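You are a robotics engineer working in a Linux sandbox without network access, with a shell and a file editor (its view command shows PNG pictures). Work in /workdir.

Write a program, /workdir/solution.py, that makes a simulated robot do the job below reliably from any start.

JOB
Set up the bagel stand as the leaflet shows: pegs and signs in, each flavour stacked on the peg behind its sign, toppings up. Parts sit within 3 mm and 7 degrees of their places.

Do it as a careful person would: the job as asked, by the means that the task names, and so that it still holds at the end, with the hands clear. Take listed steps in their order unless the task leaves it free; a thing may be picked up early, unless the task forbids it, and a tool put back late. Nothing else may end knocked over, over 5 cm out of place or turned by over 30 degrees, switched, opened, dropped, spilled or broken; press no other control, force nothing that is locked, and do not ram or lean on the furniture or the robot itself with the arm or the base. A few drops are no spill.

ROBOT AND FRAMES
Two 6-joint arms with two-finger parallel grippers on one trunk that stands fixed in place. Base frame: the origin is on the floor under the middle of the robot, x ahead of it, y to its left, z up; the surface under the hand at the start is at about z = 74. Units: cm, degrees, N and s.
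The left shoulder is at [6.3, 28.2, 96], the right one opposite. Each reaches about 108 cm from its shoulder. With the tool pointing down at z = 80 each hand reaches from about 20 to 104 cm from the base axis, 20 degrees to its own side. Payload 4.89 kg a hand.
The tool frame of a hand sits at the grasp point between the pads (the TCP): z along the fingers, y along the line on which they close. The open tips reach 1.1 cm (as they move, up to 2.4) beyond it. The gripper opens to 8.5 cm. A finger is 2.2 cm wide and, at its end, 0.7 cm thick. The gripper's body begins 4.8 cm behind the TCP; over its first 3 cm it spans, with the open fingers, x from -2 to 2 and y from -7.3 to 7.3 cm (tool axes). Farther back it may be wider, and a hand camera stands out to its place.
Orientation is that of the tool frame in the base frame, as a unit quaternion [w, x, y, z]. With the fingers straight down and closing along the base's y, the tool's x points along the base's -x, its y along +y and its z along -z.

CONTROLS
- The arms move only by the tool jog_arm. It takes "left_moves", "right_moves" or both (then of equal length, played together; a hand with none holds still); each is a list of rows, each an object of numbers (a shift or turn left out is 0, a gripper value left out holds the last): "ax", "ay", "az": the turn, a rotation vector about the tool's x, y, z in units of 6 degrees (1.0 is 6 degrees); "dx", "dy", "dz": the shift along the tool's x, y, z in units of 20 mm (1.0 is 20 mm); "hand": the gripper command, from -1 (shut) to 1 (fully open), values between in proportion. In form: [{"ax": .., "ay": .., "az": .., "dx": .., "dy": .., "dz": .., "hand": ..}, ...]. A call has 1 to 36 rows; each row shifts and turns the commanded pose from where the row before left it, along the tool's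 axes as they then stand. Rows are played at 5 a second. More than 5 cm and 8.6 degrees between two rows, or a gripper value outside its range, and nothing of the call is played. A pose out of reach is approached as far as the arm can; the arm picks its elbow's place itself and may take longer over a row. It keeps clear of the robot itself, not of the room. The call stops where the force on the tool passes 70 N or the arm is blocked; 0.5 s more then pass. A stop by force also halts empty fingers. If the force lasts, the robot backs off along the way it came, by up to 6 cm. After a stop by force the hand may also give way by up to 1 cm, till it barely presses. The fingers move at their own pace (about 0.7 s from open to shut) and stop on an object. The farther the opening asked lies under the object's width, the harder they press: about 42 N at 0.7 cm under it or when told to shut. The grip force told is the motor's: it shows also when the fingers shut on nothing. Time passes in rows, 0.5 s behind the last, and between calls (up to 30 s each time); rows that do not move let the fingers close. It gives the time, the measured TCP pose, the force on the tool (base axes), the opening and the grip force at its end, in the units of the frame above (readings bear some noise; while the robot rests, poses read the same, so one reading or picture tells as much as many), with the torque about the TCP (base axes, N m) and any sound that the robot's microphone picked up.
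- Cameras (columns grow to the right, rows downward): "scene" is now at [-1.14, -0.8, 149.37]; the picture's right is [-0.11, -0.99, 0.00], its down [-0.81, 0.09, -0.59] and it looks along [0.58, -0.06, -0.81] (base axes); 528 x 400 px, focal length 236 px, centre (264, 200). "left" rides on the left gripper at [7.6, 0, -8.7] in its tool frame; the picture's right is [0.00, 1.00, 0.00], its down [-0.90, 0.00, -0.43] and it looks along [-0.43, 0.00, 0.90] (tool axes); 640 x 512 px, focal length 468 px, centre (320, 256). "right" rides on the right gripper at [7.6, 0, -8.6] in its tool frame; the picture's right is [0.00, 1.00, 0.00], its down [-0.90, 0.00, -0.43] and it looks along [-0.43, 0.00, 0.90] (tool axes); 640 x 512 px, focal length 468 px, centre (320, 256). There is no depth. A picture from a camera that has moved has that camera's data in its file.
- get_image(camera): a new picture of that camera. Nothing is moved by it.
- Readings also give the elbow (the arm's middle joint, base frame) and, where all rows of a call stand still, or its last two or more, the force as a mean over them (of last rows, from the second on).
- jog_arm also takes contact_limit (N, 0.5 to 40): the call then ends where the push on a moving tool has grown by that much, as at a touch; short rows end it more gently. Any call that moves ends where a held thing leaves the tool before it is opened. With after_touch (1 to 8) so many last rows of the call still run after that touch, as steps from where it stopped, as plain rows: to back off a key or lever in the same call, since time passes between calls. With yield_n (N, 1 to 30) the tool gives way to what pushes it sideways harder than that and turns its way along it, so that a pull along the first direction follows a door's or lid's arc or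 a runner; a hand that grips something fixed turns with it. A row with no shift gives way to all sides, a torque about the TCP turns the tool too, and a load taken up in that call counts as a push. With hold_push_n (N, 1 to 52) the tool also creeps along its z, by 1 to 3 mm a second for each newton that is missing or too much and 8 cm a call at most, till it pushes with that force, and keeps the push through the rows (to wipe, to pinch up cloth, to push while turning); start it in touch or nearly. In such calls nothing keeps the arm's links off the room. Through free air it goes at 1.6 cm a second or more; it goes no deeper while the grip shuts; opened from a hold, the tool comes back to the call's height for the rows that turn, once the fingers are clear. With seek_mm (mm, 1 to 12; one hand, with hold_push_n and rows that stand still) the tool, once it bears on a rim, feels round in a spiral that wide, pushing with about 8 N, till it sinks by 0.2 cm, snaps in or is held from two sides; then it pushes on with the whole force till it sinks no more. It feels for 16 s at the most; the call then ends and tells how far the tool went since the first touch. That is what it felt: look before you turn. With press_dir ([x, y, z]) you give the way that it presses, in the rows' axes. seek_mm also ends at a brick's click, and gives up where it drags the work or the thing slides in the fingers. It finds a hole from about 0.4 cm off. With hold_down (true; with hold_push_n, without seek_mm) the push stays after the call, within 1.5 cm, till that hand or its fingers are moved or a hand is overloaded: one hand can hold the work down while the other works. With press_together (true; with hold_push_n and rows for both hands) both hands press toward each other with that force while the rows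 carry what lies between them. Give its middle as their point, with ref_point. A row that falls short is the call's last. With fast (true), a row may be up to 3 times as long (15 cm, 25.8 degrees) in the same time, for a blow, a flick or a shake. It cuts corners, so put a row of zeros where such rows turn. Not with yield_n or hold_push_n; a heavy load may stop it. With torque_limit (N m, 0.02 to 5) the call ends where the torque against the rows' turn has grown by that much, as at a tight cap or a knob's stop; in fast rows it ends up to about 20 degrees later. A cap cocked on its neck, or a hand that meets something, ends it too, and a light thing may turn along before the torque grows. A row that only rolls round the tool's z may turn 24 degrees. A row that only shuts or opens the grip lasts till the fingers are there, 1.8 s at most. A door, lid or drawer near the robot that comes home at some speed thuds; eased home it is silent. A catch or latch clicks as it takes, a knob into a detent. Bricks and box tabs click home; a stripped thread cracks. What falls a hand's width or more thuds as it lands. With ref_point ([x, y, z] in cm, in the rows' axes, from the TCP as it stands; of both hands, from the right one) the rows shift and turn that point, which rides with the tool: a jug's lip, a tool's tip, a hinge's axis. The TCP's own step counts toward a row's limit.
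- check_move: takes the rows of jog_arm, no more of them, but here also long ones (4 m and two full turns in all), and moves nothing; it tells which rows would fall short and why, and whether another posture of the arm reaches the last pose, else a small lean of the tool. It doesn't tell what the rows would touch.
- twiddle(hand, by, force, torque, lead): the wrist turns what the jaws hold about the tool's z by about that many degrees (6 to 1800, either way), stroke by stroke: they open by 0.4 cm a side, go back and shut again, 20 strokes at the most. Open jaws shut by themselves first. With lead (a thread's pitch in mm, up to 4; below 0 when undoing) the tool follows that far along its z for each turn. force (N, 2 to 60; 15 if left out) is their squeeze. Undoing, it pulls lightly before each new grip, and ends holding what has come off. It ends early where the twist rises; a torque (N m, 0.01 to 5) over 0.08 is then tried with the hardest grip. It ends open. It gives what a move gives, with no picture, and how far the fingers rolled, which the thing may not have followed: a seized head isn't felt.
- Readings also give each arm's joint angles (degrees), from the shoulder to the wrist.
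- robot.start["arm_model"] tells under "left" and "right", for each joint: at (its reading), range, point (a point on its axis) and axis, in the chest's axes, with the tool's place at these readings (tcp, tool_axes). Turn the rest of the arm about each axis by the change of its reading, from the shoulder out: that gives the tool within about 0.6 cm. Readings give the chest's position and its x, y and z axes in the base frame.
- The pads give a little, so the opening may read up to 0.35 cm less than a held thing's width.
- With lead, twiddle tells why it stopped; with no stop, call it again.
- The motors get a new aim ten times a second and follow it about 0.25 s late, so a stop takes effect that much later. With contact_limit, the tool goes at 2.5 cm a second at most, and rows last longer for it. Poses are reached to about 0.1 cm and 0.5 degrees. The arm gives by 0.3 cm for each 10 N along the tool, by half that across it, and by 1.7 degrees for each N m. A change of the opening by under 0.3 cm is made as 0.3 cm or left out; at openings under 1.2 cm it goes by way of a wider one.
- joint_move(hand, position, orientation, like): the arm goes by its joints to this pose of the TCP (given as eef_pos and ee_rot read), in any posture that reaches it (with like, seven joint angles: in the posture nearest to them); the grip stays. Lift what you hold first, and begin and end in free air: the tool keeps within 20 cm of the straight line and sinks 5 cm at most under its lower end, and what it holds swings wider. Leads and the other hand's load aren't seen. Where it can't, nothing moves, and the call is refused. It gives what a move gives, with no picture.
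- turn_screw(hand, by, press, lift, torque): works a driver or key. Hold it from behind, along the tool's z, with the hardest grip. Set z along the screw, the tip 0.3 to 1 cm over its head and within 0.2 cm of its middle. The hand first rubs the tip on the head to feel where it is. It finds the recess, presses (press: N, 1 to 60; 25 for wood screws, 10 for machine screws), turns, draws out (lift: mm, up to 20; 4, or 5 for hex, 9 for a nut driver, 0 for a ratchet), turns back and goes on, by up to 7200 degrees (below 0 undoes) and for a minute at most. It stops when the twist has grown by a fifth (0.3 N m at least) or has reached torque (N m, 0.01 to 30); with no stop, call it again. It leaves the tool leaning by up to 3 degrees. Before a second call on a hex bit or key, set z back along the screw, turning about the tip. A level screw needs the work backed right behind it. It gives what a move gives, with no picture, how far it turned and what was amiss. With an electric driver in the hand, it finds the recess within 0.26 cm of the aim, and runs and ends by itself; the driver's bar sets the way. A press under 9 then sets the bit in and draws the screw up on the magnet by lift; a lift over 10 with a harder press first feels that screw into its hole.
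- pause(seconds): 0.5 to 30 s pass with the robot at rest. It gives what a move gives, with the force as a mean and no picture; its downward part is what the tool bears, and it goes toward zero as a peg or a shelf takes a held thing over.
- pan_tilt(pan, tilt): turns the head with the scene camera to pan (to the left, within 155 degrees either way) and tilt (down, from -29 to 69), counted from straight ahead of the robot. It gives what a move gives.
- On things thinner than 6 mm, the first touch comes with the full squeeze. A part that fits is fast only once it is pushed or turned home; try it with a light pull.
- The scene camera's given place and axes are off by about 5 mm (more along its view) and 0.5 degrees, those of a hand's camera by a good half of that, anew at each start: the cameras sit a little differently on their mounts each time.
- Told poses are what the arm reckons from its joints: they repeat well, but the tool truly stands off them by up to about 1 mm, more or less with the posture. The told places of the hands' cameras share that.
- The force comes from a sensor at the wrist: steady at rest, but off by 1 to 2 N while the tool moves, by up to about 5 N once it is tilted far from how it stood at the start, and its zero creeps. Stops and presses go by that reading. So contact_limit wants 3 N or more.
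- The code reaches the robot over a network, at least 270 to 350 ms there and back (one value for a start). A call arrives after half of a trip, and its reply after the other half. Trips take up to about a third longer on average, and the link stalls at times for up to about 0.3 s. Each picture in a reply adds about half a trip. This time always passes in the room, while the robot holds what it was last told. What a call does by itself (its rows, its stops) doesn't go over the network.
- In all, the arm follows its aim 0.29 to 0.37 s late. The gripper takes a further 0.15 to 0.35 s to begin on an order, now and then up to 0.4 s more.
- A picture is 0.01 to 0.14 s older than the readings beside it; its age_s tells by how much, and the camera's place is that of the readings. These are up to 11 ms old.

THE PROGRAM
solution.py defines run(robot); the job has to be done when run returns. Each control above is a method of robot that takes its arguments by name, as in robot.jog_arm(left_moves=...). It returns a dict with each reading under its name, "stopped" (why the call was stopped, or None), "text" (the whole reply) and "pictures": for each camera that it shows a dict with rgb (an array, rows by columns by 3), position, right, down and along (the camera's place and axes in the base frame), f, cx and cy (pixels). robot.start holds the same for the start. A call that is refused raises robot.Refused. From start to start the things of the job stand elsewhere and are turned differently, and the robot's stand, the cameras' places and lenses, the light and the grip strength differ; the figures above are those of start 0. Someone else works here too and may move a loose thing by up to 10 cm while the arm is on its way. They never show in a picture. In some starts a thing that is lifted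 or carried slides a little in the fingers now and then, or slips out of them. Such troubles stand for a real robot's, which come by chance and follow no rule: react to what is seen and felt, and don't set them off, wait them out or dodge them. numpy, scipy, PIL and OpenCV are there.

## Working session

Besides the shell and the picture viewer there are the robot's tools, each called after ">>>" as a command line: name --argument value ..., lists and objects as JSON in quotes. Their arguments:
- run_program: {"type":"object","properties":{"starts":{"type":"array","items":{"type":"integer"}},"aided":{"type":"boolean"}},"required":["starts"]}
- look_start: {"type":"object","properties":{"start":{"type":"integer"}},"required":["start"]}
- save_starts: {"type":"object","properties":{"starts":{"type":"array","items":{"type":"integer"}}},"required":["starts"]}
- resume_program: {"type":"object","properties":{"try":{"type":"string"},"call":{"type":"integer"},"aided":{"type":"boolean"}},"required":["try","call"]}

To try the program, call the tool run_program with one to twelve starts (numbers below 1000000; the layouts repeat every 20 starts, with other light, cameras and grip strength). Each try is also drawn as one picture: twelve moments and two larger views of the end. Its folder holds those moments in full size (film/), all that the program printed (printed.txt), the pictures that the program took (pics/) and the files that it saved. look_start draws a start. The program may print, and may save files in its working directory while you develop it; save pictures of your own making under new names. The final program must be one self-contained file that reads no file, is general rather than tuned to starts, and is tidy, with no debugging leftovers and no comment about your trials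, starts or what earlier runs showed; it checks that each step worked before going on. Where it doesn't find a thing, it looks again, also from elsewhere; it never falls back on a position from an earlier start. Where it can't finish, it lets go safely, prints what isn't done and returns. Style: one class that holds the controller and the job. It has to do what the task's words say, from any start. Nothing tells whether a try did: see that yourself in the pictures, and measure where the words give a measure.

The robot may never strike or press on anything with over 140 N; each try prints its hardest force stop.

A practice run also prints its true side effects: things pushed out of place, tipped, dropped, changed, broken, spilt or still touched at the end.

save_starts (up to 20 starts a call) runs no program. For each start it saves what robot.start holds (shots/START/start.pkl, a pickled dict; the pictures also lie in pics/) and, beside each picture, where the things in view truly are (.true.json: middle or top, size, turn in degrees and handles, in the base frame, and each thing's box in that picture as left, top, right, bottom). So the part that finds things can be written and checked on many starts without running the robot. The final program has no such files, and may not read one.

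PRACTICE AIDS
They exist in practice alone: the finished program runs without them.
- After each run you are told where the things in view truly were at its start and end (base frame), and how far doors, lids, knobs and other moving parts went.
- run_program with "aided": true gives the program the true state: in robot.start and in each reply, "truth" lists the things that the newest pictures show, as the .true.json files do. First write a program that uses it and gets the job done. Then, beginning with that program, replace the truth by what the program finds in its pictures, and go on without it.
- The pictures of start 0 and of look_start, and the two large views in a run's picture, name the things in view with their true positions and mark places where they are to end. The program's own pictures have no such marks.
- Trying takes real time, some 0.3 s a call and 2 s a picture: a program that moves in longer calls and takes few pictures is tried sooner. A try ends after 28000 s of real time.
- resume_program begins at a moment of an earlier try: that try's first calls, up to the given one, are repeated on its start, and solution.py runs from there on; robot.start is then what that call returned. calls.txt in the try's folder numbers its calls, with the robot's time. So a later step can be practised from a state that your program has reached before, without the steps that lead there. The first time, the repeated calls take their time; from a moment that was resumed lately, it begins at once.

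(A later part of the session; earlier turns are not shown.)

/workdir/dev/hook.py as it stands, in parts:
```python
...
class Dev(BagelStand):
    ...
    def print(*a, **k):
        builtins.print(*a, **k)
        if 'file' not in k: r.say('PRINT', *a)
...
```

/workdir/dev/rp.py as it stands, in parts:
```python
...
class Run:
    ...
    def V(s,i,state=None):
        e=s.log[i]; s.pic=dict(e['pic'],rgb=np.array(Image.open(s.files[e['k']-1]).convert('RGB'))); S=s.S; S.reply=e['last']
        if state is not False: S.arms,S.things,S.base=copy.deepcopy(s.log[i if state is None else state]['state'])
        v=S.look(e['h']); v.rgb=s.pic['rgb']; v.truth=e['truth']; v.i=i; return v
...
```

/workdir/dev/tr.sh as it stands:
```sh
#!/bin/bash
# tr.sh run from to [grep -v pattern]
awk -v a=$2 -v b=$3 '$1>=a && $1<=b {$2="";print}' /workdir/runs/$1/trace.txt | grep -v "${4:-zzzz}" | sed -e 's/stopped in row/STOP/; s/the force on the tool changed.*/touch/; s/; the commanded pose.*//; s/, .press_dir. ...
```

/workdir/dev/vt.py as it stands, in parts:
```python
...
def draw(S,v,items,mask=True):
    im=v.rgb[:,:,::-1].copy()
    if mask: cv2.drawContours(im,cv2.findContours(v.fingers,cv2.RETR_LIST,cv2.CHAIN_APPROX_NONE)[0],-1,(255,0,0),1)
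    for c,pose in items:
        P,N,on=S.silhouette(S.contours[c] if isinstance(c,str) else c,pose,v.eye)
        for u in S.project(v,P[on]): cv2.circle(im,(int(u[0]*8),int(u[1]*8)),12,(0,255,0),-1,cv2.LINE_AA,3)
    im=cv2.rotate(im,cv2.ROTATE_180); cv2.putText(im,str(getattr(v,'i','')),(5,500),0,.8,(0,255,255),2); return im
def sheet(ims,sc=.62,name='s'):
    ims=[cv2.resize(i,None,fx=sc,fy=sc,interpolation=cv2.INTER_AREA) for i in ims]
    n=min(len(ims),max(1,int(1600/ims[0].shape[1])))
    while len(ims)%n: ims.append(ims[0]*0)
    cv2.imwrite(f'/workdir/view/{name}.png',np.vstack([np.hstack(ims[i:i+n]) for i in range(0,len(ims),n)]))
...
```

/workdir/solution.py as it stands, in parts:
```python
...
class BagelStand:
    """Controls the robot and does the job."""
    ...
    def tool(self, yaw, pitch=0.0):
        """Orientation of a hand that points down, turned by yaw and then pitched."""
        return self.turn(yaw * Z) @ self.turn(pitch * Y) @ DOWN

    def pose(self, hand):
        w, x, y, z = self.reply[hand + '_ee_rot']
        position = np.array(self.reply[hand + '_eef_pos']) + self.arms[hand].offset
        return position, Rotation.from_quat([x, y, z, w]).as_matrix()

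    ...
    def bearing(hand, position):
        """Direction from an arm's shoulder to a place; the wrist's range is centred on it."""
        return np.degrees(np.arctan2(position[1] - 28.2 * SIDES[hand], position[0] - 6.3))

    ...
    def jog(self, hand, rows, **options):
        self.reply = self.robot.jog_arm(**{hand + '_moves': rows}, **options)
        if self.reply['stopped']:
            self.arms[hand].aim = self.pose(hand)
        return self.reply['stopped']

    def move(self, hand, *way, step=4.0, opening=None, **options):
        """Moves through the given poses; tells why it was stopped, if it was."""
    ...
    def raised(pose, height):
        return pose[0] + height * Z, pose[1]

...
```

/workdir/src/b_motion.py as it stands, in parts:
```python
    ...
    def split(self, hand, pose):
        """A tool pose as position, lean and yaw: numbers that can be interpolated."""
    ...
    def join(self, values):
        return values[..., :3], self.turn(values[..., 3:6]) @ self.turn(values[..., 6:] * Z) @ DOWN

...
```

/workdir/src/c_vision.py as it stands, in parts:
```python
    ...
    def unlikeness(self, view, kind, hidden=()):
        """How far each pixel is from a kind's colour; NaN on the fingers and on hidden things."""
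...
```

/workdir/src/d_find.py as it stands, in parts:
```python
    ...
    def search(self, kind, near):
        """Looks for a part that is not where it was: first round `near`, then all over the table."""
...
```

```bash
cd /workdir; grep -n "ATTEMPT\|PRINT" runs/018_start14/trace.txt | cut -c1-70 | awk '{printf "%s %s %s %s|",$2,$5,$6,$NF}'; echo; grep "ATTEMPT beet" runs/018_start14/trace.txt | head -3; n=$(grep "ATTEMPT beet" runs/018_start14/trace.txt | head -1 | awk '{print $1}'); W=170 dev/tr.sh 018_start14 $n $((n+75)) "detect [rtl]"
```

```text
34 short peg 4.3]|53 long peg 5.3]|72 short peg 4.3]|91 flax bagel 2.3]|113 flax bagel 4.3]|133 flax bagel 6.3]|155 sesame bagel 2.3]|178 sesame bagel 4.3]|197 sesame bagel 6.3]|217 sesame bagel 8.3]|239 beetroot bagel 2.3]|283 beetroot bagel 2.3]|323 beetroot bagel 2.3]|347 beetroot bagel 2.3]|370 beetroot bagel 2.3]|393 beetroot bagel 2.3]|432 beetroot bagel 2.3]|470 beetroot bagel 2.3]|492 beetroot bagel 2.3]|512 flax sign ]|530 sesame sign ]|548 beetroot sign ]|571 beetroot bagel 2.3]|611 beetroot bagel 2.3]|631 beetroot bagel 2.3]|646 beetroot bagel 4.3]|717 beetroot bagel 4.3]|757 beetroot bagel 4.3]|808 beetroot bagel 4.3]|858 beetroot bagel 4.3]|908 beetroot bagel 4.3]|966 beetroot bagel 4.3]|2405.8 bagel [8.8 4.3]|2523.1 bagel [8.8 4.3]|2698.1 in place: b|2698.1 2698 cpu attempts|
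 239  535.9 ATTEMPT beetroot bagel [8.8 2.  2.3]
 283  637.3 ATTEMPT beetroot bagel [8.8 2.  2.3]
 323  725.3 ATTEMPT beetroot bagel [8.8 2.  2.3]
239  look 74 right view<front_views<verify
239  match base check_base 1.00 moved [ 0.03 -0.03 -0. ] [-0. -0. -0.] err [-0.02 -0. -0. ] tilt 0
239  match sesame bagel seated 0.98 moved [-0.01 0.02 0.02] [ 0.1 -0.3 0. ] err [-0.1 -0.03 0.02] tilt 0
239  ATTEMPT beetroot bagel [8.8 2. 2.3]
240  jog r 26 [ 42.06 -49.97 106.07] w 8.49 0.0 F [-0.1 0. 0.1]
241  plan left 4.16 seat [ 72.75 18.84 76.86 -29.91 20.03 0. 56.19] [ 41.79 -1.85 79.06 -31.37 17.66 0. 60.62]
242  jog l 16 [75.66 23.1 83.86] w 6.6 0.0 F [ 0.2 0.3 -0.9]
243  look 75 left approach
243  match beetroot bagel approach 0.99 moved [-0.09 -0.07 0. ] [-0. -0. 0.] err [-0.14 -0.03 0. ] tilt 0
244  jog l 4 [73.66 20.11 79.07] w 6.6 0.0 F [ 0.3 -0.3 -0.4]
245  look 76 left approach
245  match beetroot bagel approach 0.94 moved [ 0.04 -0.02 0. ] [-0. 0. 0.] err [-0.11 -0.05 0. ] tilt 0
245  top beetroot bagel p93 0.113 seen 1.00 halves 90 72 z [-0. 0. 1.]
246  jog l 6 [72.81 18.72 76.8 ] w 6.6 0.0 F [ 0.2 1.1 -0.4] {'contact_limit': 5}
247  look 77 left approach
247  match beetroot bagel approach 0.89 moved [-0. 0.03 -0. ] [ 0. -0. 0.] err [-0.11 -0.02 0. ] tilt 0
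248  jog l 5 [72.82 18.76 76.82] w 6.21 0.0 F [0.4 0.5 0. ] STOP 5 (left hand): the held thing left the tool
249  jog l 5 [72.83 18.77 76.82] w 5.28 0.8 F [ 0.4 0.7 -0.1]
250  jog l 5 [72.83 18.77 76.82] w 5.76 0.1 F [ 0.8 0.6 -0.1]
251  jog l 5 [72.83 18.77 76.84] w 5.37 0.2 F [0.6 0.5 0.1] STOP 5 (left hand): the held thing left the tool
252  jog l 5 [72.84 18.77 76.85] w 5.07 1.1 F [0.6 0.7 0.1]
253  jog l 5 [72.84 18.77 76.85] w 5.61 0.0 F [ 0.4 0.4 -0.2]
254  jog l 5 [72.85 18.77 76.84] w 5.88 0.0 F [ 0.2 0.6 -0.5] STOP 5 (left hand): the held thing left the tool
255  jog l 5 [72.85 18.78 76.84] w 5.04 0.8 F [ 0.5 0.9 -0.3]
256  jog l 5 [72.85 18.77 76.84] w 5.4 0.1 F [ 0.2 0.4 -0.3]
257  jog l 5 [72.86 18.78 76.86] w 4.92 3.5 F [0.6 0.2 0.4]
258  jog l 4 [72.81 18.78 79.42] w 4.92 3.1 F [ 0.2 0. -1.1]
259  jog l 22 [41.9 -1.83 87.59] w 4.92 3.8 F [-0.6 0.2 -1. ]
260  look 78 left insert
260  match beetroot bagel check_hold 0.92 moved [-0.02 -0.02 -0.08] [-0. 0. -0.] err [-0.02 -0. -0.05] tilt 0
260  match base check_base 0.20 moved [-0.03 -0.03 -0. ] [-0. -0. 0.1] err [-0.04 -0.03 -0. ] tilt 0
260  match base check_base 0.87 moved [-0. -0. 0.] [0. 0. 0.] err [-0.02 -0.01 -0. ] tilt 0
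261  jog l 17 [41.94 -1.85 79.18] w 4.92 3.7 F [ 0.7 0.2 -0.4] {'contact_limit': 5}
262  jog l 5 [41.94 -1.84 79.18] w 6.6 0.0 F [ 0.8 0.1 -0.3]
263  jog l 2 [42.47 -0.84 80.72] w 6.6 0.0 F [-0.3 0.5 -0.9]
264  jog l 2 [44.25 2.3 85.65] w 6.6 0.0 F [ 0.4 -0.6 -0.2]
265  look 79 left verify
266  jog l 24 [42.25 4.44 91.12] w 8.49 0.1 F [ 0.5 0. -0.7]
267  look 80 left view<front_views<verify
267  match base check_base 1.00 moved [ 0. 0.05 -0. ] [0. 0. 0.2] err [-0.01 0.05 -0. ] tilt 0
267  match beetroot bagel seated 0.61 moved [-0.16 -0.04 -0.04] [ 0.2 -0.1 -0. ] err [-0.26 0.13 -0.04] tilt 0
268  jog l 13 [48.17 -0.37 91.11] w 8.49 0.0 F [ 0.7 -0.4 -0.2]
269  look 81 left view<front_views<verify
269  match base check_base 1.00 moved [-0.03 -0.03 -0. ] [-0. -0. -0.] err [-0.05 0.03 -0. ] tilt 0
269  match beetroot bagel seated 0.54 moved [-0.09 -0.05 -0.07] [-0.1 0.2 -0. ] err [-0.22 0.09 -0.07] tilt 0
270  jog l 13 [42.14 4.51 91.12] w 8.49 0.1 F [ 1.1 0.4 -0.6]
271  look 82 left view<front_views<verify
271  match base check_base 1.00 moved [ 0.03 0.02 -0. ] [0. 0. 0.] err [-0.02 0.05 -0. ] tilt 0
272  jog l 13 [48.06 -0.37 91.14] w 8.49 0.0 F [ 1.9 0. -1. ]
273  look 83 left view<front_views<verify
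273  match base check_base 1.00 moved [-0.02 -0.02 -0. ] [-0. -0. -0.] err [-0.03 0.03 -0. ] tilt 0
273  match beetroot bagel seated 0.67 moved [-0.05 -0.19 -0.24] [-0.3 0.3 -0. ] err [-0.17 -0.05 -0.24] tilt 0
274  jog l 20 [ 40.75 -1.47 106.86] w 8.49 0.1 F [ 1.3 -0.2 -1.1]
275  look 84 left view<search<recover
275  detect beetroot bagel [84] 1.00 [42. -2.4 74.9] 1.00 [41.9 -2.4 74.9] 1.00 [41.7 -2.3 76.6]
276  jog l 15 [45.71 3.64 90.39] w 8.49 0.0 F [ 1.6 0.6 -0.6]
277  look 85 left view<inspect<search
278  jog l 14 [37.26 1.61 90.78] w 8.49 0.1 F [ 1.2 1.1 -0.1]
279  look 86 left view<inspect<search
280  jog l 7 [43.77 -3.89 91.77] w 8.49 0.0 F [ 0.8 -0.9 -0.7]
281  look 87 left view<inspect<search
282  jog l 15 [36.52 -6.92 90.41] w 8.49 0.1 F [1.4 0.8 0.5]
283  look 88 left view<inspect<search
283  detect beetroot bagel [85, 86, 87, 88] 0.95 [41.7 -2.3 77.5] 0.93 [41.7 -2.3 77.5] 0.86 [41.8 -2.3 77.5]
283  match beetroot bagel inspect 0.72 moved [-0.14 0.12 0.18] [-0.4 -1.6 -0.1] err [-0.14 0.1 0.13] tilt 0
283  match beetroot bagel inspect 0.71 moved [-0. 0.01 0.01] [ 0.3 0.3 -0. ] err [-0.14 0.1 0.14] tilt 0
283  match beetroot bagel level 0.68 moved [ 0.12 -0.1 0. ] [0. 0. 0.] err [-0.03 0. -0. ] tilt 0
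283  top beetroot bagel p93 0.071 seen 1.00 halves 59 61 z [ 0. -0. 1.]
283  inspect beetroot bagel [41.96 -2.44 74.94] -> (array([41.67, -2.3 , 77.6 ]), array([0., 0., 1.]), 'err [-0.03 0. -0. ] tilt 0')
283  ATTEMPT beetroot bagel [8.8 2. 2.3]
284  plan left 3.66 seat [ 41.85 -1.98 79.06 -31.29 17.8 0. 60.36] [ 41.76 -1.84 79.06 -31.42 17.57 0. 60.78]
285  jog l 10 [44.49 2.53 86.1 ] w 6.6 0.0 F [ 0.6 -0.5 -0.8]
286  look 89 left approach
286  match beetroot bagel approach 0.60 moved [-0.14 -0.02 -0. ] [ 0. -0. -0.] err [-0.17 -0.01 -0. ] tilt 0
287  jog l 4 [42.59 -0.6 81.26] w 6.6 0.0 F [ 0.4 0.3 -0.8]
288  look 90 left approach
288  match beetroot bagel approach 0.59 moved [-0.12 0.11 -0. ] [0. 0. 0.] err [-0.29 0.1 -0. ] tilt 0
288  top beetroot bagel p93 0.108 seen 1.00 halves 86 77 z [ 0. -0. 1.]
289  jog l 6 [41.67 -1.9 78.98] w 6.6 0.0 F [ 0.2 -0.6 -0.6] {'contact_limit': 5}
290  look 91 left approach
290  match beetroot bagel approach 0.55 moved [ 0.03 0.02 -0. ] [-0. 0. 0.] err [-0.26 0.12 -0. ] tilt 0
291  jog l 5 [41.69 -1.87 79.02] w 5.28 0.0 F [0.7 0.1 0. ]
292  jog l 5 [41.69 -1.87 79.02] w 5.67 0.0 F [ 0.5 -0.1 0.3]
293  jog l 5 [41.69 -1.87 79.02] w 5.07 0.0 F [0.2 0.5 0. ]
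294  jog l 5 [41.69 -1.87 79.02] w 5.61 0.1 F [0.4 0. 0. ]
295  jog l 5 [41.69 -1.87 79.02] w 5.01 0.1 F [0.5 0.3 0. ]
296  jog l 5 [41.69 -1.87 79.02] w 5.4 0.2 F [ 0.5 -0.2 0. ]
297  jog l 5 [41.69 -1.87 79.04] w 4.89 2.8 F [0.4 0.5 1. ]
298  jog l 4 [41.67 -1.86 81.61] w 4.89 2.6 F [ 0.5 0.2 -0.3]
299  jog l 13 [41.83 -1.87 87.61] w 4.89 3.1 F [ 0.6 0.1 -0.1]
300  look 92 left insert
300  match beetroot bagel check_hold 0.85 moved [-0.02 -0.01 -0.05] [-0. 0. -0.] err [-0.05 -0.08 0.02] tilt 0
300  match base check_base 0.12 moved [-0.02 -0.03 -0. ] [-0. -0. 0.] err [-0.05 0. -0. ] tilt 0
300  match base check_base 0.87 moved [-0.02 -0.02 0. ] [ 0. -0. -0.] err [-0.05 0.01 -0. ] tilt 0
301  jog l 17 [41.89 -1.78 79.11] w 4.89 2.6 F [ 0.7 0.7 -0.7] {'contact_limit': 5}
302  jog l 5 [41.89 -1.77 79.1 ] w 6.69 0.0 F [-0.5 0.4 -0.6]
303  jog l 3 [42.48 -0.76 80.71] w 6.69 0.1 F [ 0.9 -0.1 -0.8]
304  jog l 2 [44.16 2.28 85.56] w 6.69 0.1 F [-1.1 0.1 -1.1]
305  look 93 left verify
306  jog l 24 [42.22 4.53 91.18] w 8.52 0.1 F [-0.1 0.6 -0.7]
307  look 94 left view<front_views<verify
307  match base check_base 1.00 moved [ 0.01 0. -0. ] [0. 0. 0.] err [-0.02 0.03 -0. ] tilt 0
307  match beetroot bagel seated 0.61 moved [-0.13 0.12 -0.11] [ 0.3 0.1 -0. ] err [-0.23 0.06 -0.11] tilt 0
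308  jog l 13 [48.13 -0.36 91.08] w 8.52 0.1 F [ 0.7 -0.2 -0.8]
309  look 95 left view<front_views<verify
309  match base check_base 1.00 moved [-0.01 0.01 -0. ] [-0. -0. -0.] err [-0.03 0.04 -0. ] tilt 0
309  match beetroot bagel seated 0.66 moved [-0.08 -0.03 -0.26] [-0.4 0.2 -0. ] err [-0.19 -0.07 -0.26] tilt 0
310  jog l 13 [42.11 4.49 91.06] w 8.52 0.1 F [ 0.5 1.2 -0.5]
311  look 96 left view<front_views<verify
311  match base check_base 1.00 moved [ 0. -0.01 -0. ] [0. 0. 0.] err [-0.03 0.03 -0. ] tilt 0
312  jog l 13 [48.09 -0.34 91.12] w 8.52 0.1 F [ 1.2 0.4 -0.4]
313  look 97 left view<front_views<verify
313  match base check_base 1.00 moved [-0.02 -0.01 -0. ] [-0. -0. -0.] err [-0.04 0.02 -0. ] tilt 0
313  match beetroot bagel seated 0.66 moved [-0.07 -0.03 -0.26] [-0.4 0.4 -0. ] err [-0.19 -0.09 -0.26] tilt 0
314  jog l 20 [ 40.83 -1.32 106.85] w 8.52 0.0 F [ 1.1 -0.4 -1.5]
```

```bash
cd /workdir/dev; cat > um.py <<'E'
# um.py kind run:i,j ... : picture and unlikeness map
from rp import *
ims=[]; kind=sys.argv[1]
for a in sys.argv[2:]:
  r,idx=a.split(':'); R=Run(r)
  for i in map(int,idx.split(',')):
    v=R.V(i); S=R.S; print(i,S.arms[v.hand].white)
    ims.append(draw(S,v,[]))
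    d=S.unlikeness(v,kind); ims.append(cv2.rotate(cv2.applyColorMap(np.uint8(np.nan_to_num(d,nan=8)*31),cv2.COLORMAP_JET),cv2.ROTATE_180))
sheet(ims[::2]+ims[1::2],2.4/(len(ims)/2) if len(ims)>=6 else .8)
E
python3 um.py 'beetroot bagel' 018_start14:79,80,81; grep -n " w [45]\.[0-9]* \([6-9]\|[1-9][0-9]\)\.[0-9] " ../runs/018_start14/trace.txt | cut -c1-150 | head -30
```

```text
79 [-0.04 -0.02  0.  ]
80 [-0.04 -0.02  0.  ]
81 [-0.04 -0.02  0.  ]
236: 144  322.2     jog r 5 [ 70.88 -33.84  76.8 ] w 5.07 6.1 F [ 0.1 -1.   1.3]   
237: 145  324.1     jog r 4 [ 70.91 -33.83  79.39] w 5.07 6.0 F [ 0.  -0.8  0. ]   
238: 146  329.3     jog r 21 [ 55.14 -13.15  87.49] w 5.07 6.3 F [ 0.1 -0.8  0.8]   
242: 148  331.1     jog r 1 [ 55.13 -13.29  87.61] w 5.07 6.3 F [-0.5 -0.3  0.5]   
243: 149  334.1     jog r 10 [ 55.1  -13.32  83.11] w 5.07 6.2 F [ 0.4 -0.2  0.9] {'contact_limit': 5}  
843: 520 1179.6     jog l 5 [ 71.2  -16.33  78.86] w 5.61 20.6 F [0.8 0.  0. ]   
844: 521 1181.4     jog l 4 [ 71.16 -16.32  81.45] w 5.61 19.7 F [ 1.2 -0.1 -1. ]   
845: 522 1187.5     jog l 25 [59.35 -8.44 81.74] w 5.61 20.1 F [ 0.6  0.  -0.1]   
849: 524 1191.0     jog l 9 [59.36 -8.45 79.26] w 5.61 20.3 F [0.8 0.3 0.9] {'contact_limit': 10}  
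869: 538 1216.7     jog l 5 [67.17  1.27 78.87] w 5.61 21.1 F [ 1.7 -0.1 -0.3]   
870: 539 1218.5     jog l 4 [67.19  1.27 81.49] w 5.61 20.8 F [ 1.2  0.9 -1.6]   
871: 540 1224.7     jog l 25 [52.52 -2.77 81.78] w 5.61 20.7 F [ 0.7  0.5 -1.2]   
875: 542 1228.1     jog l 9 [52.55 -2.79 79.28] w 5.61 20.9 F [0.6 0.1 2.1] {'contact_limit': 10}  
895: 556 1253.5     jog l 5 [69.09 -7.55 78.93] w 5.61 20.7 F [ 0.9 -0.5 -0.2]   
896: 557 1255.3     jog l 4 [69.09 -7.55 81.49] w 5.61 20.8 F [ 0.1 -0.1 -0.7]   
897: 558 1261.4     jog l 25 [45.81  2.75 81.86] w 5.61 21.4 F [ 1.1  0.2 -0.5]   
902: 560 1263.2     jog l 1 [45.78  2.85 81.84] w 5.61 20.7 F [ 1.1 -0.4 -0.4]   
903: 561 1266.1     jog l 9 [45.75  2.82 79.29] w 5.61 21.0 F [0.9 0.2 0.3] {'contact_limit': 10}  
```

View /workdir/view/s.png

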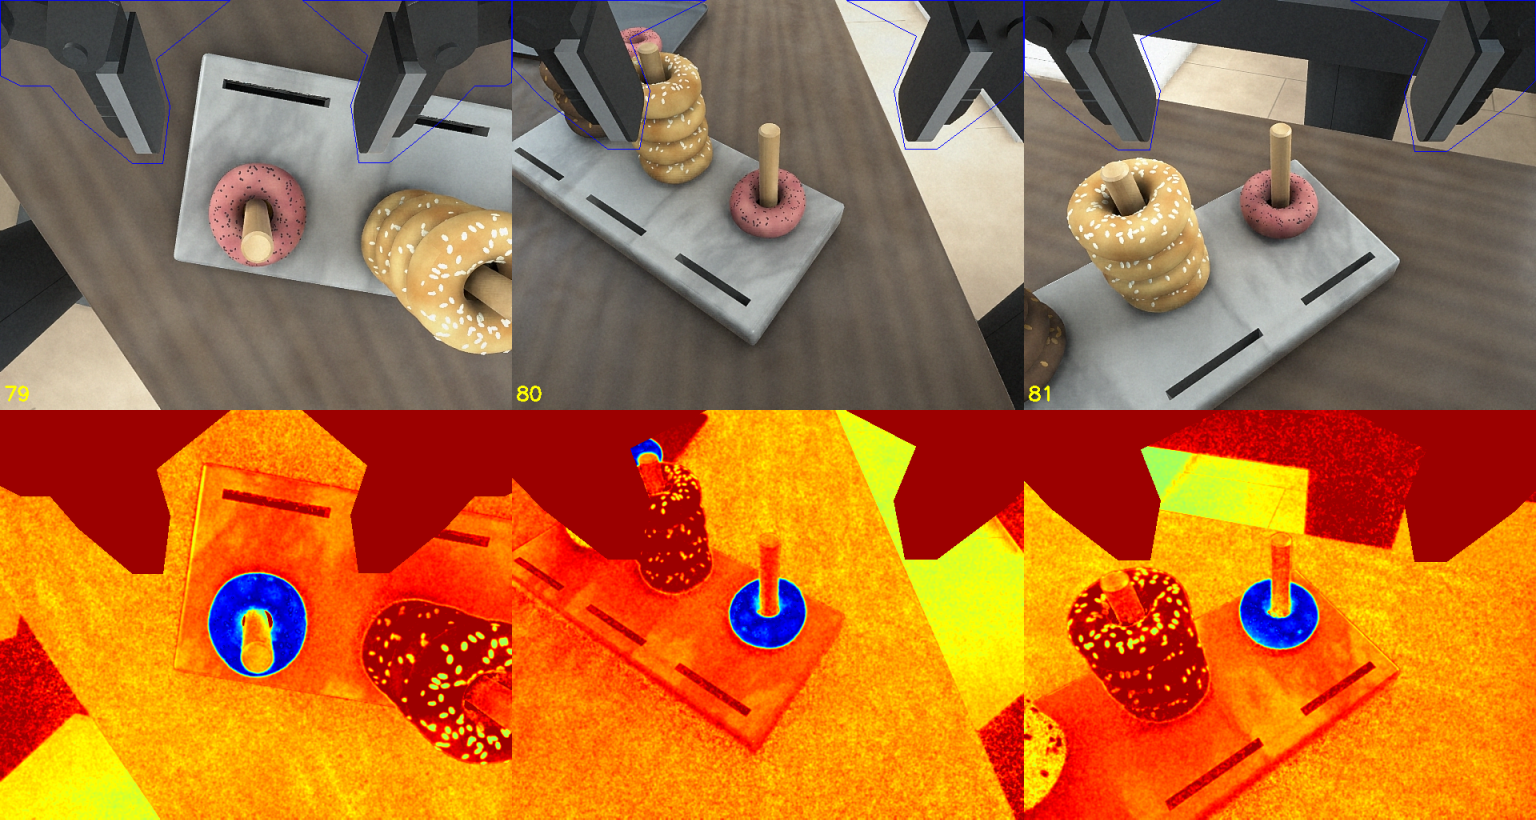

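```bash
cd /workdir; python3 - <<'E'
import glob,re
for d in sorted(glob.glob('runs/01[4678]*')):
    T=open(d+'/trace.txt').read().split('\n'); seq=None; kind=None
    out=[]
    for l in T:
        m=re.search(r'ATTEMPT (\w+ \w+)',l)
        if m: kind=m[1]
        m=re.search(r'plan (\w+).*?\[(.*?)\]',l)
        if m: v=[float(x) for x in m[2].split()]; lean=round((v[3]**2+v[4]**2)**.5)
        m=re.search(r'^ *(\d+) .*jog (\w) 5 \[.*?\] w ([\d.]+) ([\d.]+) (.*)',l)
        if m and 'bagel' in (kind or '') and (seq is not None or float(m[3])<6.45) and '{' not in l:
            if seq is None: seq=[f'{m[1]} {m[2]} {kind[:4]} {lean}:']
            seq.append(f"{m[3]}/{m[4]}"+'!'*('left the tool' in l))
        elif seq: out.append(' '.join(seq)); seq=None
    print(d)
    for o in out[:14]:
        if '!' in o or '018_start14' in d or '018_start15' in d: print('  ',o)
E
grep -n "^248\|^ *24[789]\b" runs/018_start14/calls.txt | cut -c1-600
```

```text
runs/014_start0
   135 r flax 0: 5.28/0.0! 5.28/0.1 5.67/0.0 5.16/1.6 5.52/0.0 5.07/3.8
   195 r sesa 0: 5.28/0.0! 5.28/0.0 5.67/0.0 5.16/3.2
runs/016_start1
   297 r beet 0: 6.16/1.1! 5.28/0.0 5.68/0.0 5.16/1.6 5.55/0.1 5.08/5.0
runs/016_start10
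   96 l flax 0: 5.28/0.0 5.76/0.1 5.16/0.0! 5.16/0.0 5.56/0.1 5.01/1.2 5.4/0.0 4.91/4.6
   290 l beet 0: 5.53/0.0! 5.24/0.9 5.76/0.0 5.36/0.8! 5.12/1.9 5.53/0.1 5.04/3.5
runs/016_start13
   91 r flax 0: 5.68/0.0! 5.4/1.8 5.68/0.0 5.28/5.4
   282 l beet 0: 5.16/20.1! 5.32/1.7 5.72/0.0 5.28/3.3
runs/016_start7
runs/017_start1
   162 l sesa 36: 6.16/2.0! 5.32/0.5 5.72/0.1 5.2/3.3
runs/017_start7
runs/018_start14
   100 r flax 36: 5.4/3.3
   122 l flax 12: 5.31/2.7
   142 r flax 12: 5.28/0.8 5.76/0.1 5.07/6.1
   164 l sesa 36: 5.28/0.0 5.67/0.0 5.19/2.8
   186 l sesa 36: 5.31/3.6
   206 r sesa 0: 5.31/2.7
   225 r sesa 0: 5.31/1.5 5.73/0.1 5.25/3.3
   248 l beet 36: 6.21/0.0! 5.28/0.8 5.76/0.1 5.37/0.2! 5.07/1.1 5.61/0.0 5.88/0.0! 5.04/0.8 5.4/0.1 4.92/3.5
   291 l beet 36: 5.28/0.0 5.67/0.0 5.07/0.0 5.61/0.1 5.01/0.1 5.4/0.2 4.89/2.8
   402 l beet 36: 5.25/0.0 5.73/0.1 5.16/0.0 5.55/0.1 5.04/2.6
   440 l beet 36: 5.31/0.1 5.73/0.0 5.16/1.5 5.55/0.1 5.07/3.3
   580 l beet 36: 5.31/0.1 5.73/0.1 5.13/0.3 5.61/0.1 5.04/2.8
   654 r beet 12: 5.28/0.1! 5.28/0.1 5.67/0.0 5.13/1.6 5.61/0.1 5.01/0.1! 5.01/0.1 5.4/0.0 4.83/1.8
   725 r beet 0: 5.37/4.0
runs/018_start15
   99 l flax 36: 5.4/4.2
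   117 l flax 12: 5.31/2.3 5.71/0.2 5.27/4.6
   140 r flax 12: 5.31/1.2 5.71/0.0 5.25/3.1
   163 l sesa 36: 5.27/1.5 5.67/0.1 5.21/3.7
   184 l sesa 36: 5.4/3.9
   203 l sesa 0: 5.31/2.5 5.71/0.0 5.27/4.4
   225 l sesa 0: 5.25/1.0 5.75/0.1 5.27/1.7! 5.17/1.2 5.52/0.1 5.08/3.5
   248 l beet 36: 5.31/2.2 5.71/0.0 5.27/4.7
   268 l beet 12: 5.4/3.2
   288 r beet 0: 5.4/0.2! 5.35/1.2 5.75/0.0 5.27/4.9
runs/018_start16
   257 r beet 36: 5.31/0.4! 5.35/1.9 5.78/0.0 5.28/4.5
runs/018_start7
   284 r beet 0: 5.44/1.9! 6.22/0.0! 5.74/0.0 5.33/4.6
247:247 554.2 s get_image
248:248 556.7 s jog_arm
249:249 558.7 s jog_arm
```

```bash
cd /workdir; cat > dev/exp.sh <<'E'
#!/bin/bash
cd /workdir; cat src/[a-f]_*.py dev/$1 > solution.py; python3 -c "import ast;ast.parse(open('/workdir/solution.py').read())"
E
chmod +x dev/exp.sh; cat > dev/x1.py <<'E'

def run(robot):
    S=BagelStand(robot); T={}
    for t in robot.start['truth']: T[tuple(t['centre'])]=t
    bag=[t for t in T.values() if 'bagel' in t['name']]
    def g(h,*ws):
        t0=S.reply['clock']; st=S.jog(h,[{'hand':w/4.25-1} for w in ws]); r=S.reply
        if st and not g.said: print(r['text']); g.said=1
        return f"{r[h+'_grip_width']:.2f}/{r[h+'_finger_force']:.1f}"+(f"!({st[15:17]},{r['clock']-t0:.1f}s)" if st else '')
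    g.said=0
    for k,t in enumerate(bag[:8]):
        p=np.array(t['centre']); h='left' if p[1]>0 else 'right'
        R=S.tool(S.bearing(h,p)); goal=(p+1.4*Z,R)
        S.move(h,S.raised(S.pose(h),0),(np.r_[p[:2],98],R),S.raised(goal,5),opening=6.6); S.move(h,goal,step=1.5)
        out=[]; mode=k%2
        for c in range(10):
            out.append(g(h,*([5.25]*5 if mode==0 else [5.85,5.55,5.25,5.25,5.25])))
            if '!' in out[-1]: out.append('>'+g(h,5.25,5.25,5.25))
            g(h,6.6,6.6)
        print(t['name'],h,mode,*out)
        S.move(h,(np.r_[p[:2],98],R))
E
dev/exp.sh x1.py
```

```text
(no output)
```

>>> run_program --starts '[14]' --aided true

```text
start 14: the program ran to its end; ended at 411 s after 185 calls; force stops 0; side effects: none; picture: runs/019_start14/film.png
truly, at the start (base frame, cm): marble stand base middle [49.7, -6.2, 75.3], turned 141.0 degrees; short peg middle [73.4, -6.5, 79.2], turned -77.0 degrees; flax sign middle [71.1, -16.3, 76.9], turned -77.0 degrees; flax bagel middle [81.0, 20.5, 75.4], turned -76.0 degrees; flax bagel middle [66.4, 24.9, 75.4], turned -6.0 degrees; flax bagel middle [70.9, -34.0, 75.4], turned 30.0 degrees; long peg middle [75.4, -15.3, 80.2], turned -77.0 degrees; sesame sign middle [67.1, 1.3, 76.9], turned -77.0 degrees; sesame bagel middle [64.2, 16.2, 75.4], turned -51.0 degrees; sesame bagel middle [74.8, 27.2, 75.4], turned 19.0 degrees; sesame bagel middle [62.7, -31.1, 75.4], turned 55.0 degrees; sesame bagel middle [55.9, -37.0, 75.4], turned 125.0 degrees; short peg middle [71.4, 2.2, 79.2], turned -77.0 degrees; beetroot sign middle [69.1, -7.5, 76.9], turned -77.0 degrees; beetroot bagel middle [72.6, 18.5, 75.4], turned -26.0 degrees; beetroot bagel middle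 [54.5, -28.1, 75.4], turned 10.0 degrees
truly, at the end (base frame, cm): marble stand base middle [49.7, -6.2, 75.3], turned 141.0 degrees; short peg middle [73.4, -6.5, 79.2], turned -77.0 degrees; flax sign middle [71.1, -16.3, 76.9], turned -77.0 degrees; flax bagel middle [81.0, 20.5, 75.4], turned -75.0 degrees; flax bagel middle [66.4, 25.0, 75.4], turned -6.0 degrees; flax bagel middle [70.9, -34.0, 75.4], turned 30.0 degrees; long peg middle [75.4, -15.3, 80.2], turned -77.0 degrees; sesame sign middle [67.1, 1.3, 76.9], turned -77.0 degrees; sesame bagel middle [64.1, 16.2, 75.4], turned -51.0 degrees; sesame bagel middle [74.8, 27.2, 75.4], turned 18.0 degrees; sesame bagel middle [62.7, -31.1, 75.4], turned 54.0 degrees; sesame bagel middle [55.9, -37.0, 75.4], turned 125.0 degrees; short peg middle [71.4, 2.2, 79.2], turned -77.0 degrees; beetroot sign middle [69.1, -7.5, 76.9], turned -77.0 degrees; beetroot bagel middle [72.6, 18.5, 75.4], turned -26.0 degrees; beetroot bagel middle [54.5, -28.1, 75.4], turned 10.0 degrees
flax bagel left 0 5.37/5.4 5.40/4.2 5.40/3.7 5.40/4.6 5.40/3.7 5.40/4.1 5.40/4.2 5.40/3.8 5.40/4.5 5.40/3.6
flax bagel left 1 5.40/4.4 5.40/4.1 5.40/4.3 5.40/4.4 5.40/4.3 5.40/4.3 5.40/4.5 5.40/4.5 5.40/4.4 5.40/4.5
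flax bagel right 0 5.37/5.3 5.40/4.1 5.40/5.0 5.40/4.7 5.40/4.0 5.40/4.0 5.40/3.9 5.40/4.0 5.40/4.2 5.40/4.4
sesame bagel left 1 5.40/4.7 5.40/4.4 5.40/4.9 5.40/4.2 5.40/4.8 5.40/4.7 5.40/3.9 5.37/4.3 5.37/4.7 5.40/4.4
sesame bagel left 0 5.28/0.5 5.28/0.7 5.31/0.7 5.31/0.1 5.31/0.2 5.31/0.0 5.31/0.1 5.31/0.0 5.31/0.0 5.31/0.1
sesame bagel right 1 5.31/1.8 5.31/1.5 5.37/1.1 5.28/1.9 5.31/1.5 5.37/1.6 5.31/1.1 5.28/1.8 5.31/1.5 5.37/0.8
clock: 324.4
left_eef_pos: [74.78, 27.23, 97.94]
left_ee_rot: [0.0, 0.007, 1.0, -0.001]
left_ft_force: [0.7, 0.0, -0.4]
left_mean force: [0.7, 0.27, -0.19]
left_torque: [0.0, 0.11, 0.0]
left_grip_width: 6.6
left_finger_force: 0.2
left_joint angles: [1.1, 30.1, 0.0, 75.6, 105.7, 89.9, 0.3]
left_elbow: [27.3, 40.9, 132.81]
right_eef_pos: [55.88, -36.96, 76.8]
right_ee_rot: [0.001, 0.086, 0.996, 0.003]
right_ft_force: [0.1, -0.1, 0.1]
right_mean force: [-0.22, 0.14, 1.56]
right_torque: [0.02, 0.03, 0.01]
right_grip_width: 5.31
right_finger_force: 0.0
right_joint angles: [-9.9, 25.0, 0.0, 123.9, 149.0, 89.7, 0.0]
right_elbow: [23.79, -44.41, 134.5]
right joints allow a turn about the tool's z of: [170.0, -170.0]
chest position: [-0.01, 0.0, 96.01]
chest axes: [[1.0, 0.0, 0.0], [0.0, 1.0, 0.0], [0.0, 0.0, 1.0]]
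head pan, tilt: [-2.3, 52.7]
stopped in row 5 (right hand): the held thing left the tool; the commanded pose is now the measured one
sesame bagel right 0 5.37/3.2 5.31/3.5 5.31/0.0!(5 ,2.5s) >5.31/0.0 5.31/0.1 5.31/0.1 5.31/0.1 5.31/0.0 5.31/0.1 5.31/0.1 5.31/0.0
beetroot bagel left 1 5.31/0.0 5.28/0.0 5.28/0.0 5.28/0.1 5.28/0.0 5.28/0.7 5.28/0.2 5.28/0.3 5.28/1.3 5.28/0.5
```

```bash
cd /workdir; cat > dev/x2.py <<'E'

def run(robot):
    S=BagelStand(robot); T={}
    for t in robot.start['truth']: T[tuple(t['centre'])]=t
    bag=[t for t in T.values() if 'bagel' in t['name']]
    def g(h,*ws):
        t0=S.reply['clock']; st=S.jog(h,[{'hand':w/4.25-1} for w in ws]); r=S.reply
        return f"{r[h+'_grip_width']:.2f}/{r[h+'_finger_force']:.1f}"+("!" if st else '')
    for k,t in enumerate(bag[::-1][:7]):
        p=np.array(t['centre']); h='left' if p[1]>0 else 'right'
        R=S.tool(S.bearing(h,p)); goal=(p+1.4*Z,R)
        S.move(h,(np.r_[p[:2],90],R),S.raised(goal,1.5),goal,opening=6.6)
        out=[]
        for w in (5.55,5.47,5.40,5.34,5.34,5.34,5.40):
            out.append(f'[{w}]'+g(h,w,w,w))
            g(h,6.1)
        print(t['name'],t['yaw'],round(S.bearing(h,p)),h,*out)
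        S.move(h,(np.r_[p[:2],90],R))
E
dev/exp.sh x2.py; uptime
```

```text
 13:56:33 up  4:40,  0 users,  load average: 0.00, 0.01, 0.00
```

>>> run_program --starts '[14]' --aided true

```text
start 14: the program ran to its end; ended at 215 s after 112 calls; force stops 0; side effects: none; picture: runs/020_start14/film.png
truly, at the start (base frame, cm): marble stand base middle [49.7, -6.2, 75.3], turned 141.0 degrees; short peg middle [73.4, -6.5, 79.2], turned -77.0 degrees; flax sign middle [71.1, -16.3, 76.9], turned -77.0 degrees; flax bagel middle [81.0, 20.5, 75.4], turned -76.0 degrees; flax bagel middle [66.4, 24.9, 75.4], turned -6.0 degrees; flax bagel middle [70.9, -34.0, 75.4], turned 30.0 degrees; long peg middle [75.4, -15.3, 80.2], turned -77.0 degrees; sesame sign middle [67.1, 1.3, 76.9], turned -77.0 degrees; sesame bagel middle [64.2, 16.2, 75.4], turned -51.0 degrees; sesame bagel middle [74.8, 27.2, 75.4], turned 19.0 degrees; sesame bagel middle [62.7, -31.1, 75.4], turned 55.0 degrees; sesame bagel middle [55.9, -37.0, 75.4], turned 125.0 degrees; short peg middle [71.4, 2.2, 79.2], turned -77.0 degrees; beetroot sign middle [69.1, -7.5, 76.9], turned -77.0 degrees; beetroot bagel middle [72.6, 18.5, 75.4], turned -26.0 degrees; beetroot bagel middle [54.5, -28.1, 75.4], turned 10.0 degrees
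truly, at the end (base frame, cm): marble stand base middle [49.7, -6.2, 75.3], turned 141.0 degrees; short peg middle [73.4, -6.5, 79.2], turned -77.0 degrees; flax sign middle [71.1, -16.3, 76.9], turned -77.0 degrees; flax bagel middle [81.0, 20.5, 75.4], turned -76.0 degrees; flax bagel middle [66.4, 24.9, 75.4], turned -6.0 degrees; flax bagel middle [70.9, -34.0, 75.4], turned 30.0 degrees; long peg middle [75.4, -15.3, 80.2], turned -77.0 degrees; sesame sign middle [67.1, 1.3, 76.9], turned -77.0 degrees; sesame bagel middle [64.1, 16.2, 75.4], turned -51.0 degrees; sesame bagel middle [74.8, 27.3, 75.4], turned 18.0 degrees; sesame bagel middle [62.7, -31.0, 75.4], turned 54.0 degrees; sesame bagel middle [55.9, -37.0, 75.4], turned 125.0 degrees; short peg middle [71.4, 2.2, 79.2], turned -77.0 degrees; beetroot sign middle [69.1, -7.5, 76.9], turned -77.0 degrees; beetroot bagel middle [72.6, 18.5, 75.4], turned -26.0 degrees; beetroot bagel middle [54.5, -28.1, 75.4], turned 11.0 degrees
beetroot bagel 10.0 0 right [5.55]5.52/0.1 [5.47]5.52/0.1 [5.4]5.43/1.0 [5.34]5.40/1.4 [5.34]5.43/1.2 [5.34]5.37/1.8 [5.4]5.49/0.0
beetroot bagel -26.0 -8 left [5.55]5.52/0.1 [5.47]5.52/0.1 [5.4]5.43/0.0 [5.34]5.31/0.0 [5.34]5.31/0.0 [5.34]5.31/0.0 [5.4]5.43/0.1
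sesame bagel 125.0 -10 right [5.55]5.55/0.0 [5.47]5.49/0.4 [5.4]5.43/1.1 [5.34]5.40/2.0 [5.34]5.40/1.2 [5.34]5.40/2.8 [5.4]5.49/0.5
sesame bagel 55.0 -3 right [5.55]5.55/0.1 [5.47]5.49/0.0 [5.4]5.40/0.6 [5.34]5.40/0.0 [5.34]5.40/0.0 [5.34]5.40/0.0 [5.4]5.40/0.0
sesame bagel 19.0 -1 left [5.55]5.52/0.0 [5.47]5.52/0.0 [5.4]5.43/0.1 [5.34]5.31/0.1 [5.34]5.31/0.0 [5.34]5.31/0.0 [5.4]5.43/0.0
sesame bagel -51.0 -12 left [5.55]5.55/0.8 [5.47]5.49/1.3 [5.4]5.43/2.6 [5.34]5.43/2.5 [5.34]5.37/5.4 [5.34]5.43/2.7 [5.4]5.49/1.8
flax bagel 30.0 -5 right [5.55]5.61/0.1 [5.47]5.52/1.6 [5.4]5.49/2.1 [5.34]5.43/2.5 [5.34]5.43/3.3 [5.34]5.37/4.4 [5.4]5.52/2.0!
```

```bash
uptime
```

```text
 14:03:31 up  4:47,  0 users,  load average: 0.00, 0.00, 0.00
```

```bash
cd /workdir; cat > dev/x3.py <<'E'

def run(robot):
    rng=np.random.default_rng(1); res={}
    def g(ws):
        rows=[{'hand':w/4.25-1} for w in ws]; r=robot.jog_arm(left_moves=rows,right_moves=rows)
        return r['clock'],[(r[h+'_grip_width'],r[h+'_finger_force']) for h in ('left','right')]
    t0,_=g([6.6]*4)
    for c in range(70):
        n=1+c%7
        t1,a=g([5.25]*n); t2,b=g([5.25]); 
        res.setdefault(n,[]).append(f"{t1-t0:.1f}:"+','.join(f'{w:.2f}'+(f'/{f}' if f>.3 else '') for w,f in a+b))
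        t0,_=g([6.6]*2)
    for n in res: print(n,*res[n])
E
dev/exp.sh x3.py
```

```text
(no output)
```

>>> run_program --starts '[14]'

```text
start 14: the program ran to its end; ended at 385 s after 211 calls; force stops 0; side effects: none; picture: runs/021_start14/film.png
truly, at the start (base frame, cm): marble stand base middle [49.7, -6.2, 75.3], turned 141.0 degrees; short peg middle [73.4, -6.5, 79.2], turned -77.0 degrees; flax sign middle [71.1, -16.3, 76.9], turned -77.0 degrees; flax bagel middle [81.0, 20.5, 75.4], turned -76.0 degrees; flax bagel middle [66.4, 24.9, 75.4], turned -6.0 degrees; flax bagel middle [70.9, -34.0, 75.4], turned 30.0 degrees; long peg middle [75.4, -15.3, 80.2], turned -77.0 degrees; sesame sign middle [67.1, 1.3, 76.9], turned -77.0 degrees; sesame bagel middle [64.2, 16.2, 75.4], turned -51.0 degrees; sesame bagel middle [74.8, 27.2, 75.4], turned 19.0 degrees; sesame bagel middle [62.7, -31.1, 75.4], turned 55.0 degrees; sesame bagel middle [55.9, -37.0, 75.4], turned 125.0 degrees; short peg middle [71.4, 2.2, 79.2], turned -77.0 degrees; beetroot sign middle [69.1, -7.5, 76.9], turned -77.0 degrees; beetroot bagel middle [72.6, 18.5, 75.4], turned -26.0 degrees; beetroot bagel middle [54.5, -28.1, 75.4], turned 10.0 degrees
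truly, at the end (base frame, cm): marble stand base middle [49.7, -6.2, 75.3], turned 141.0 degrees; short peg middle [73.4, -6.5, 79.2], turned -77.0 degrees; flax sign middle [71.1, -16.3, 76.9], turned -77.0 degrees; flax bagel middle [81.0, 20.5, 75.4], turned -76.0 degrees; flax bagel middle [66.4, 24.9, 75.4], turned -6.0 degrees; flax bagel middle [70.9, -34.0, 75.4], turned 30.0 degrees; long peg middle [75.4, -15.3, 80.2], turned -77.0 degrees; sesame sign middle [67.1, 1.3, 76.9], turned -77.0 degrees; sesame bagel middle [64.2, 16.2, 75.4], turned -51.0 degrees; sesame bagel middle [74.8, 27.2, 75.4], turned 19.0 degrees; sesame bagel middle [62.7, -31.1, 75.4], turned 55.0 degrees; sesame bagel middle [55.9, -37.0, 75.4], turned 125.0 degrees; short peg middle [71.4, 2.2, 79.2], turned -77.0 degrees; beetroot sign middle [69.1, -7.5, 76.9], turned -77.0 degrees; beetroot bagel middle [72.6, 18.5, 75.4], turned -26.0 degrees; beetroot bagel middle [54.5, -28.1, 75.4], turned 10.0 degrees
1 1.6:5.25,5.25,5.25,5.25 1.6:5.25,5.25,5.25,5.25 1.6:5.25,5.25,5.25,5.25 1.8:5.25,5.25,5.25,5.25 1.9:5.25,5.25,5.25,5.25 1.6:5.25,5.25,5.25,5.25 1.6:5.25,5.25,5.25,5.25 1.6:5.25,5.25,5.25,5.25 1.7:5.25,5.25,5.25,5.25 1.6:5.25,5.25,5.25,5.25
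2 1.9:5.25,5.25,5.25,5.25 2.0:5.25,5.25,5.25,5.25 1.8:5.25,5.25,5.25,5.25 2.0:5.25,5.25,5.25,5.25 1.8:5.25,5.25,5.25,5.25 2.1:5.25,5.25,5.25,5.25 1.9:5.25,5.25,5.25,5.25 1.9:5.25,5.25,5.25,5.25 1.8:5.25,5.25,5.25,5.25 1.8:5.25,5.25,5.25,5.25
3 2.2:5.25,5.25,5.25,5.25 2.1:5.25,5.25,5.25,5.25 2.0:5.25,5.25,5.25,5.25 2.1:5.25,5.25,5.25,5.25 2.0:5.25,5.25,5.25,5.25 2.0:5.25,5.25,5.25,5.25 2.0:5.25,5.25,5.25,5.25 2.4:5.25,5.25,5.25,5.25 2.1:5.25,5.25,5.25,5.25 2.0:5.25,5.25,5.25,5.25
4 2.2:5.25,5.25,5.25,5.25 2.3:5.25,5.25,5.25,5.25 2.3:5.25,5.25,5.25,5.25 2.3:5.25,5.25,5.25,5.25 2.8:5.25,5.25,5.25,5.25 2.2:5.25,5.25,5.25,5.25 2.3:5.25,5.25,5.25,5.25 2.3:5.25,5.25,5.25,5.25 2.2:5.25,5.25,5.25,5.25 2.2:5.25,5.25,5.25,5.25
5 2.5:5.25,5.25,5.25,5.25 2.7:5.25,5.25,5.25,5.25 2.5:5.25,5.25,5.25,5.25 2.5:5.25,5.25,5.25,5.25 2.5:5.25,5.25,5.25,5.25 2.3:5.25,5.25,5.25,5.25 2.6:5.25,5.25,5.25,5.25 2.5:5.25,5.25,5.25,5.25 2.8:5.25,5.25,5.25,5.25 2.7:5.25,5.25,5.25,5.25
6 2.7:5.25,5.25,5.25,5.25 2.7:5.25,5.25,5.25,5.25 2.7:5.25,5.25,5.25,5.25 2.7:5.25,5.25,5.25,5.25 2.9:5.25,5.25,5.25,5.25 2.6:5.25,5.25,5.25,5.25 2.9:5.25,5.25,5.25,5.25 2.7:5.25,5.25,5.25,5.25 2.8:5.25,5.25,5.25,5.25 2.7:5.25,5.25,5.25,5.25
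7 2.8:5.25,5.25,5.25,5.25 2.9:5.25,5.25,5.25,5.25 3.0:5.25,5.25,5.25,5.25 2.9:5.25,5.25,5.25,5.25 2.9:5.25,5.25,5.25,5.25 2.9:5.25,5.25,5.25,5.25 2.8:5.25,5.25,5.25,5.25 2.8:5.25,5.25,5.25,5.25 3.1:5.25,5.25,5.25,5.25 2.8:5.25,5.25,5.25,5.25
```

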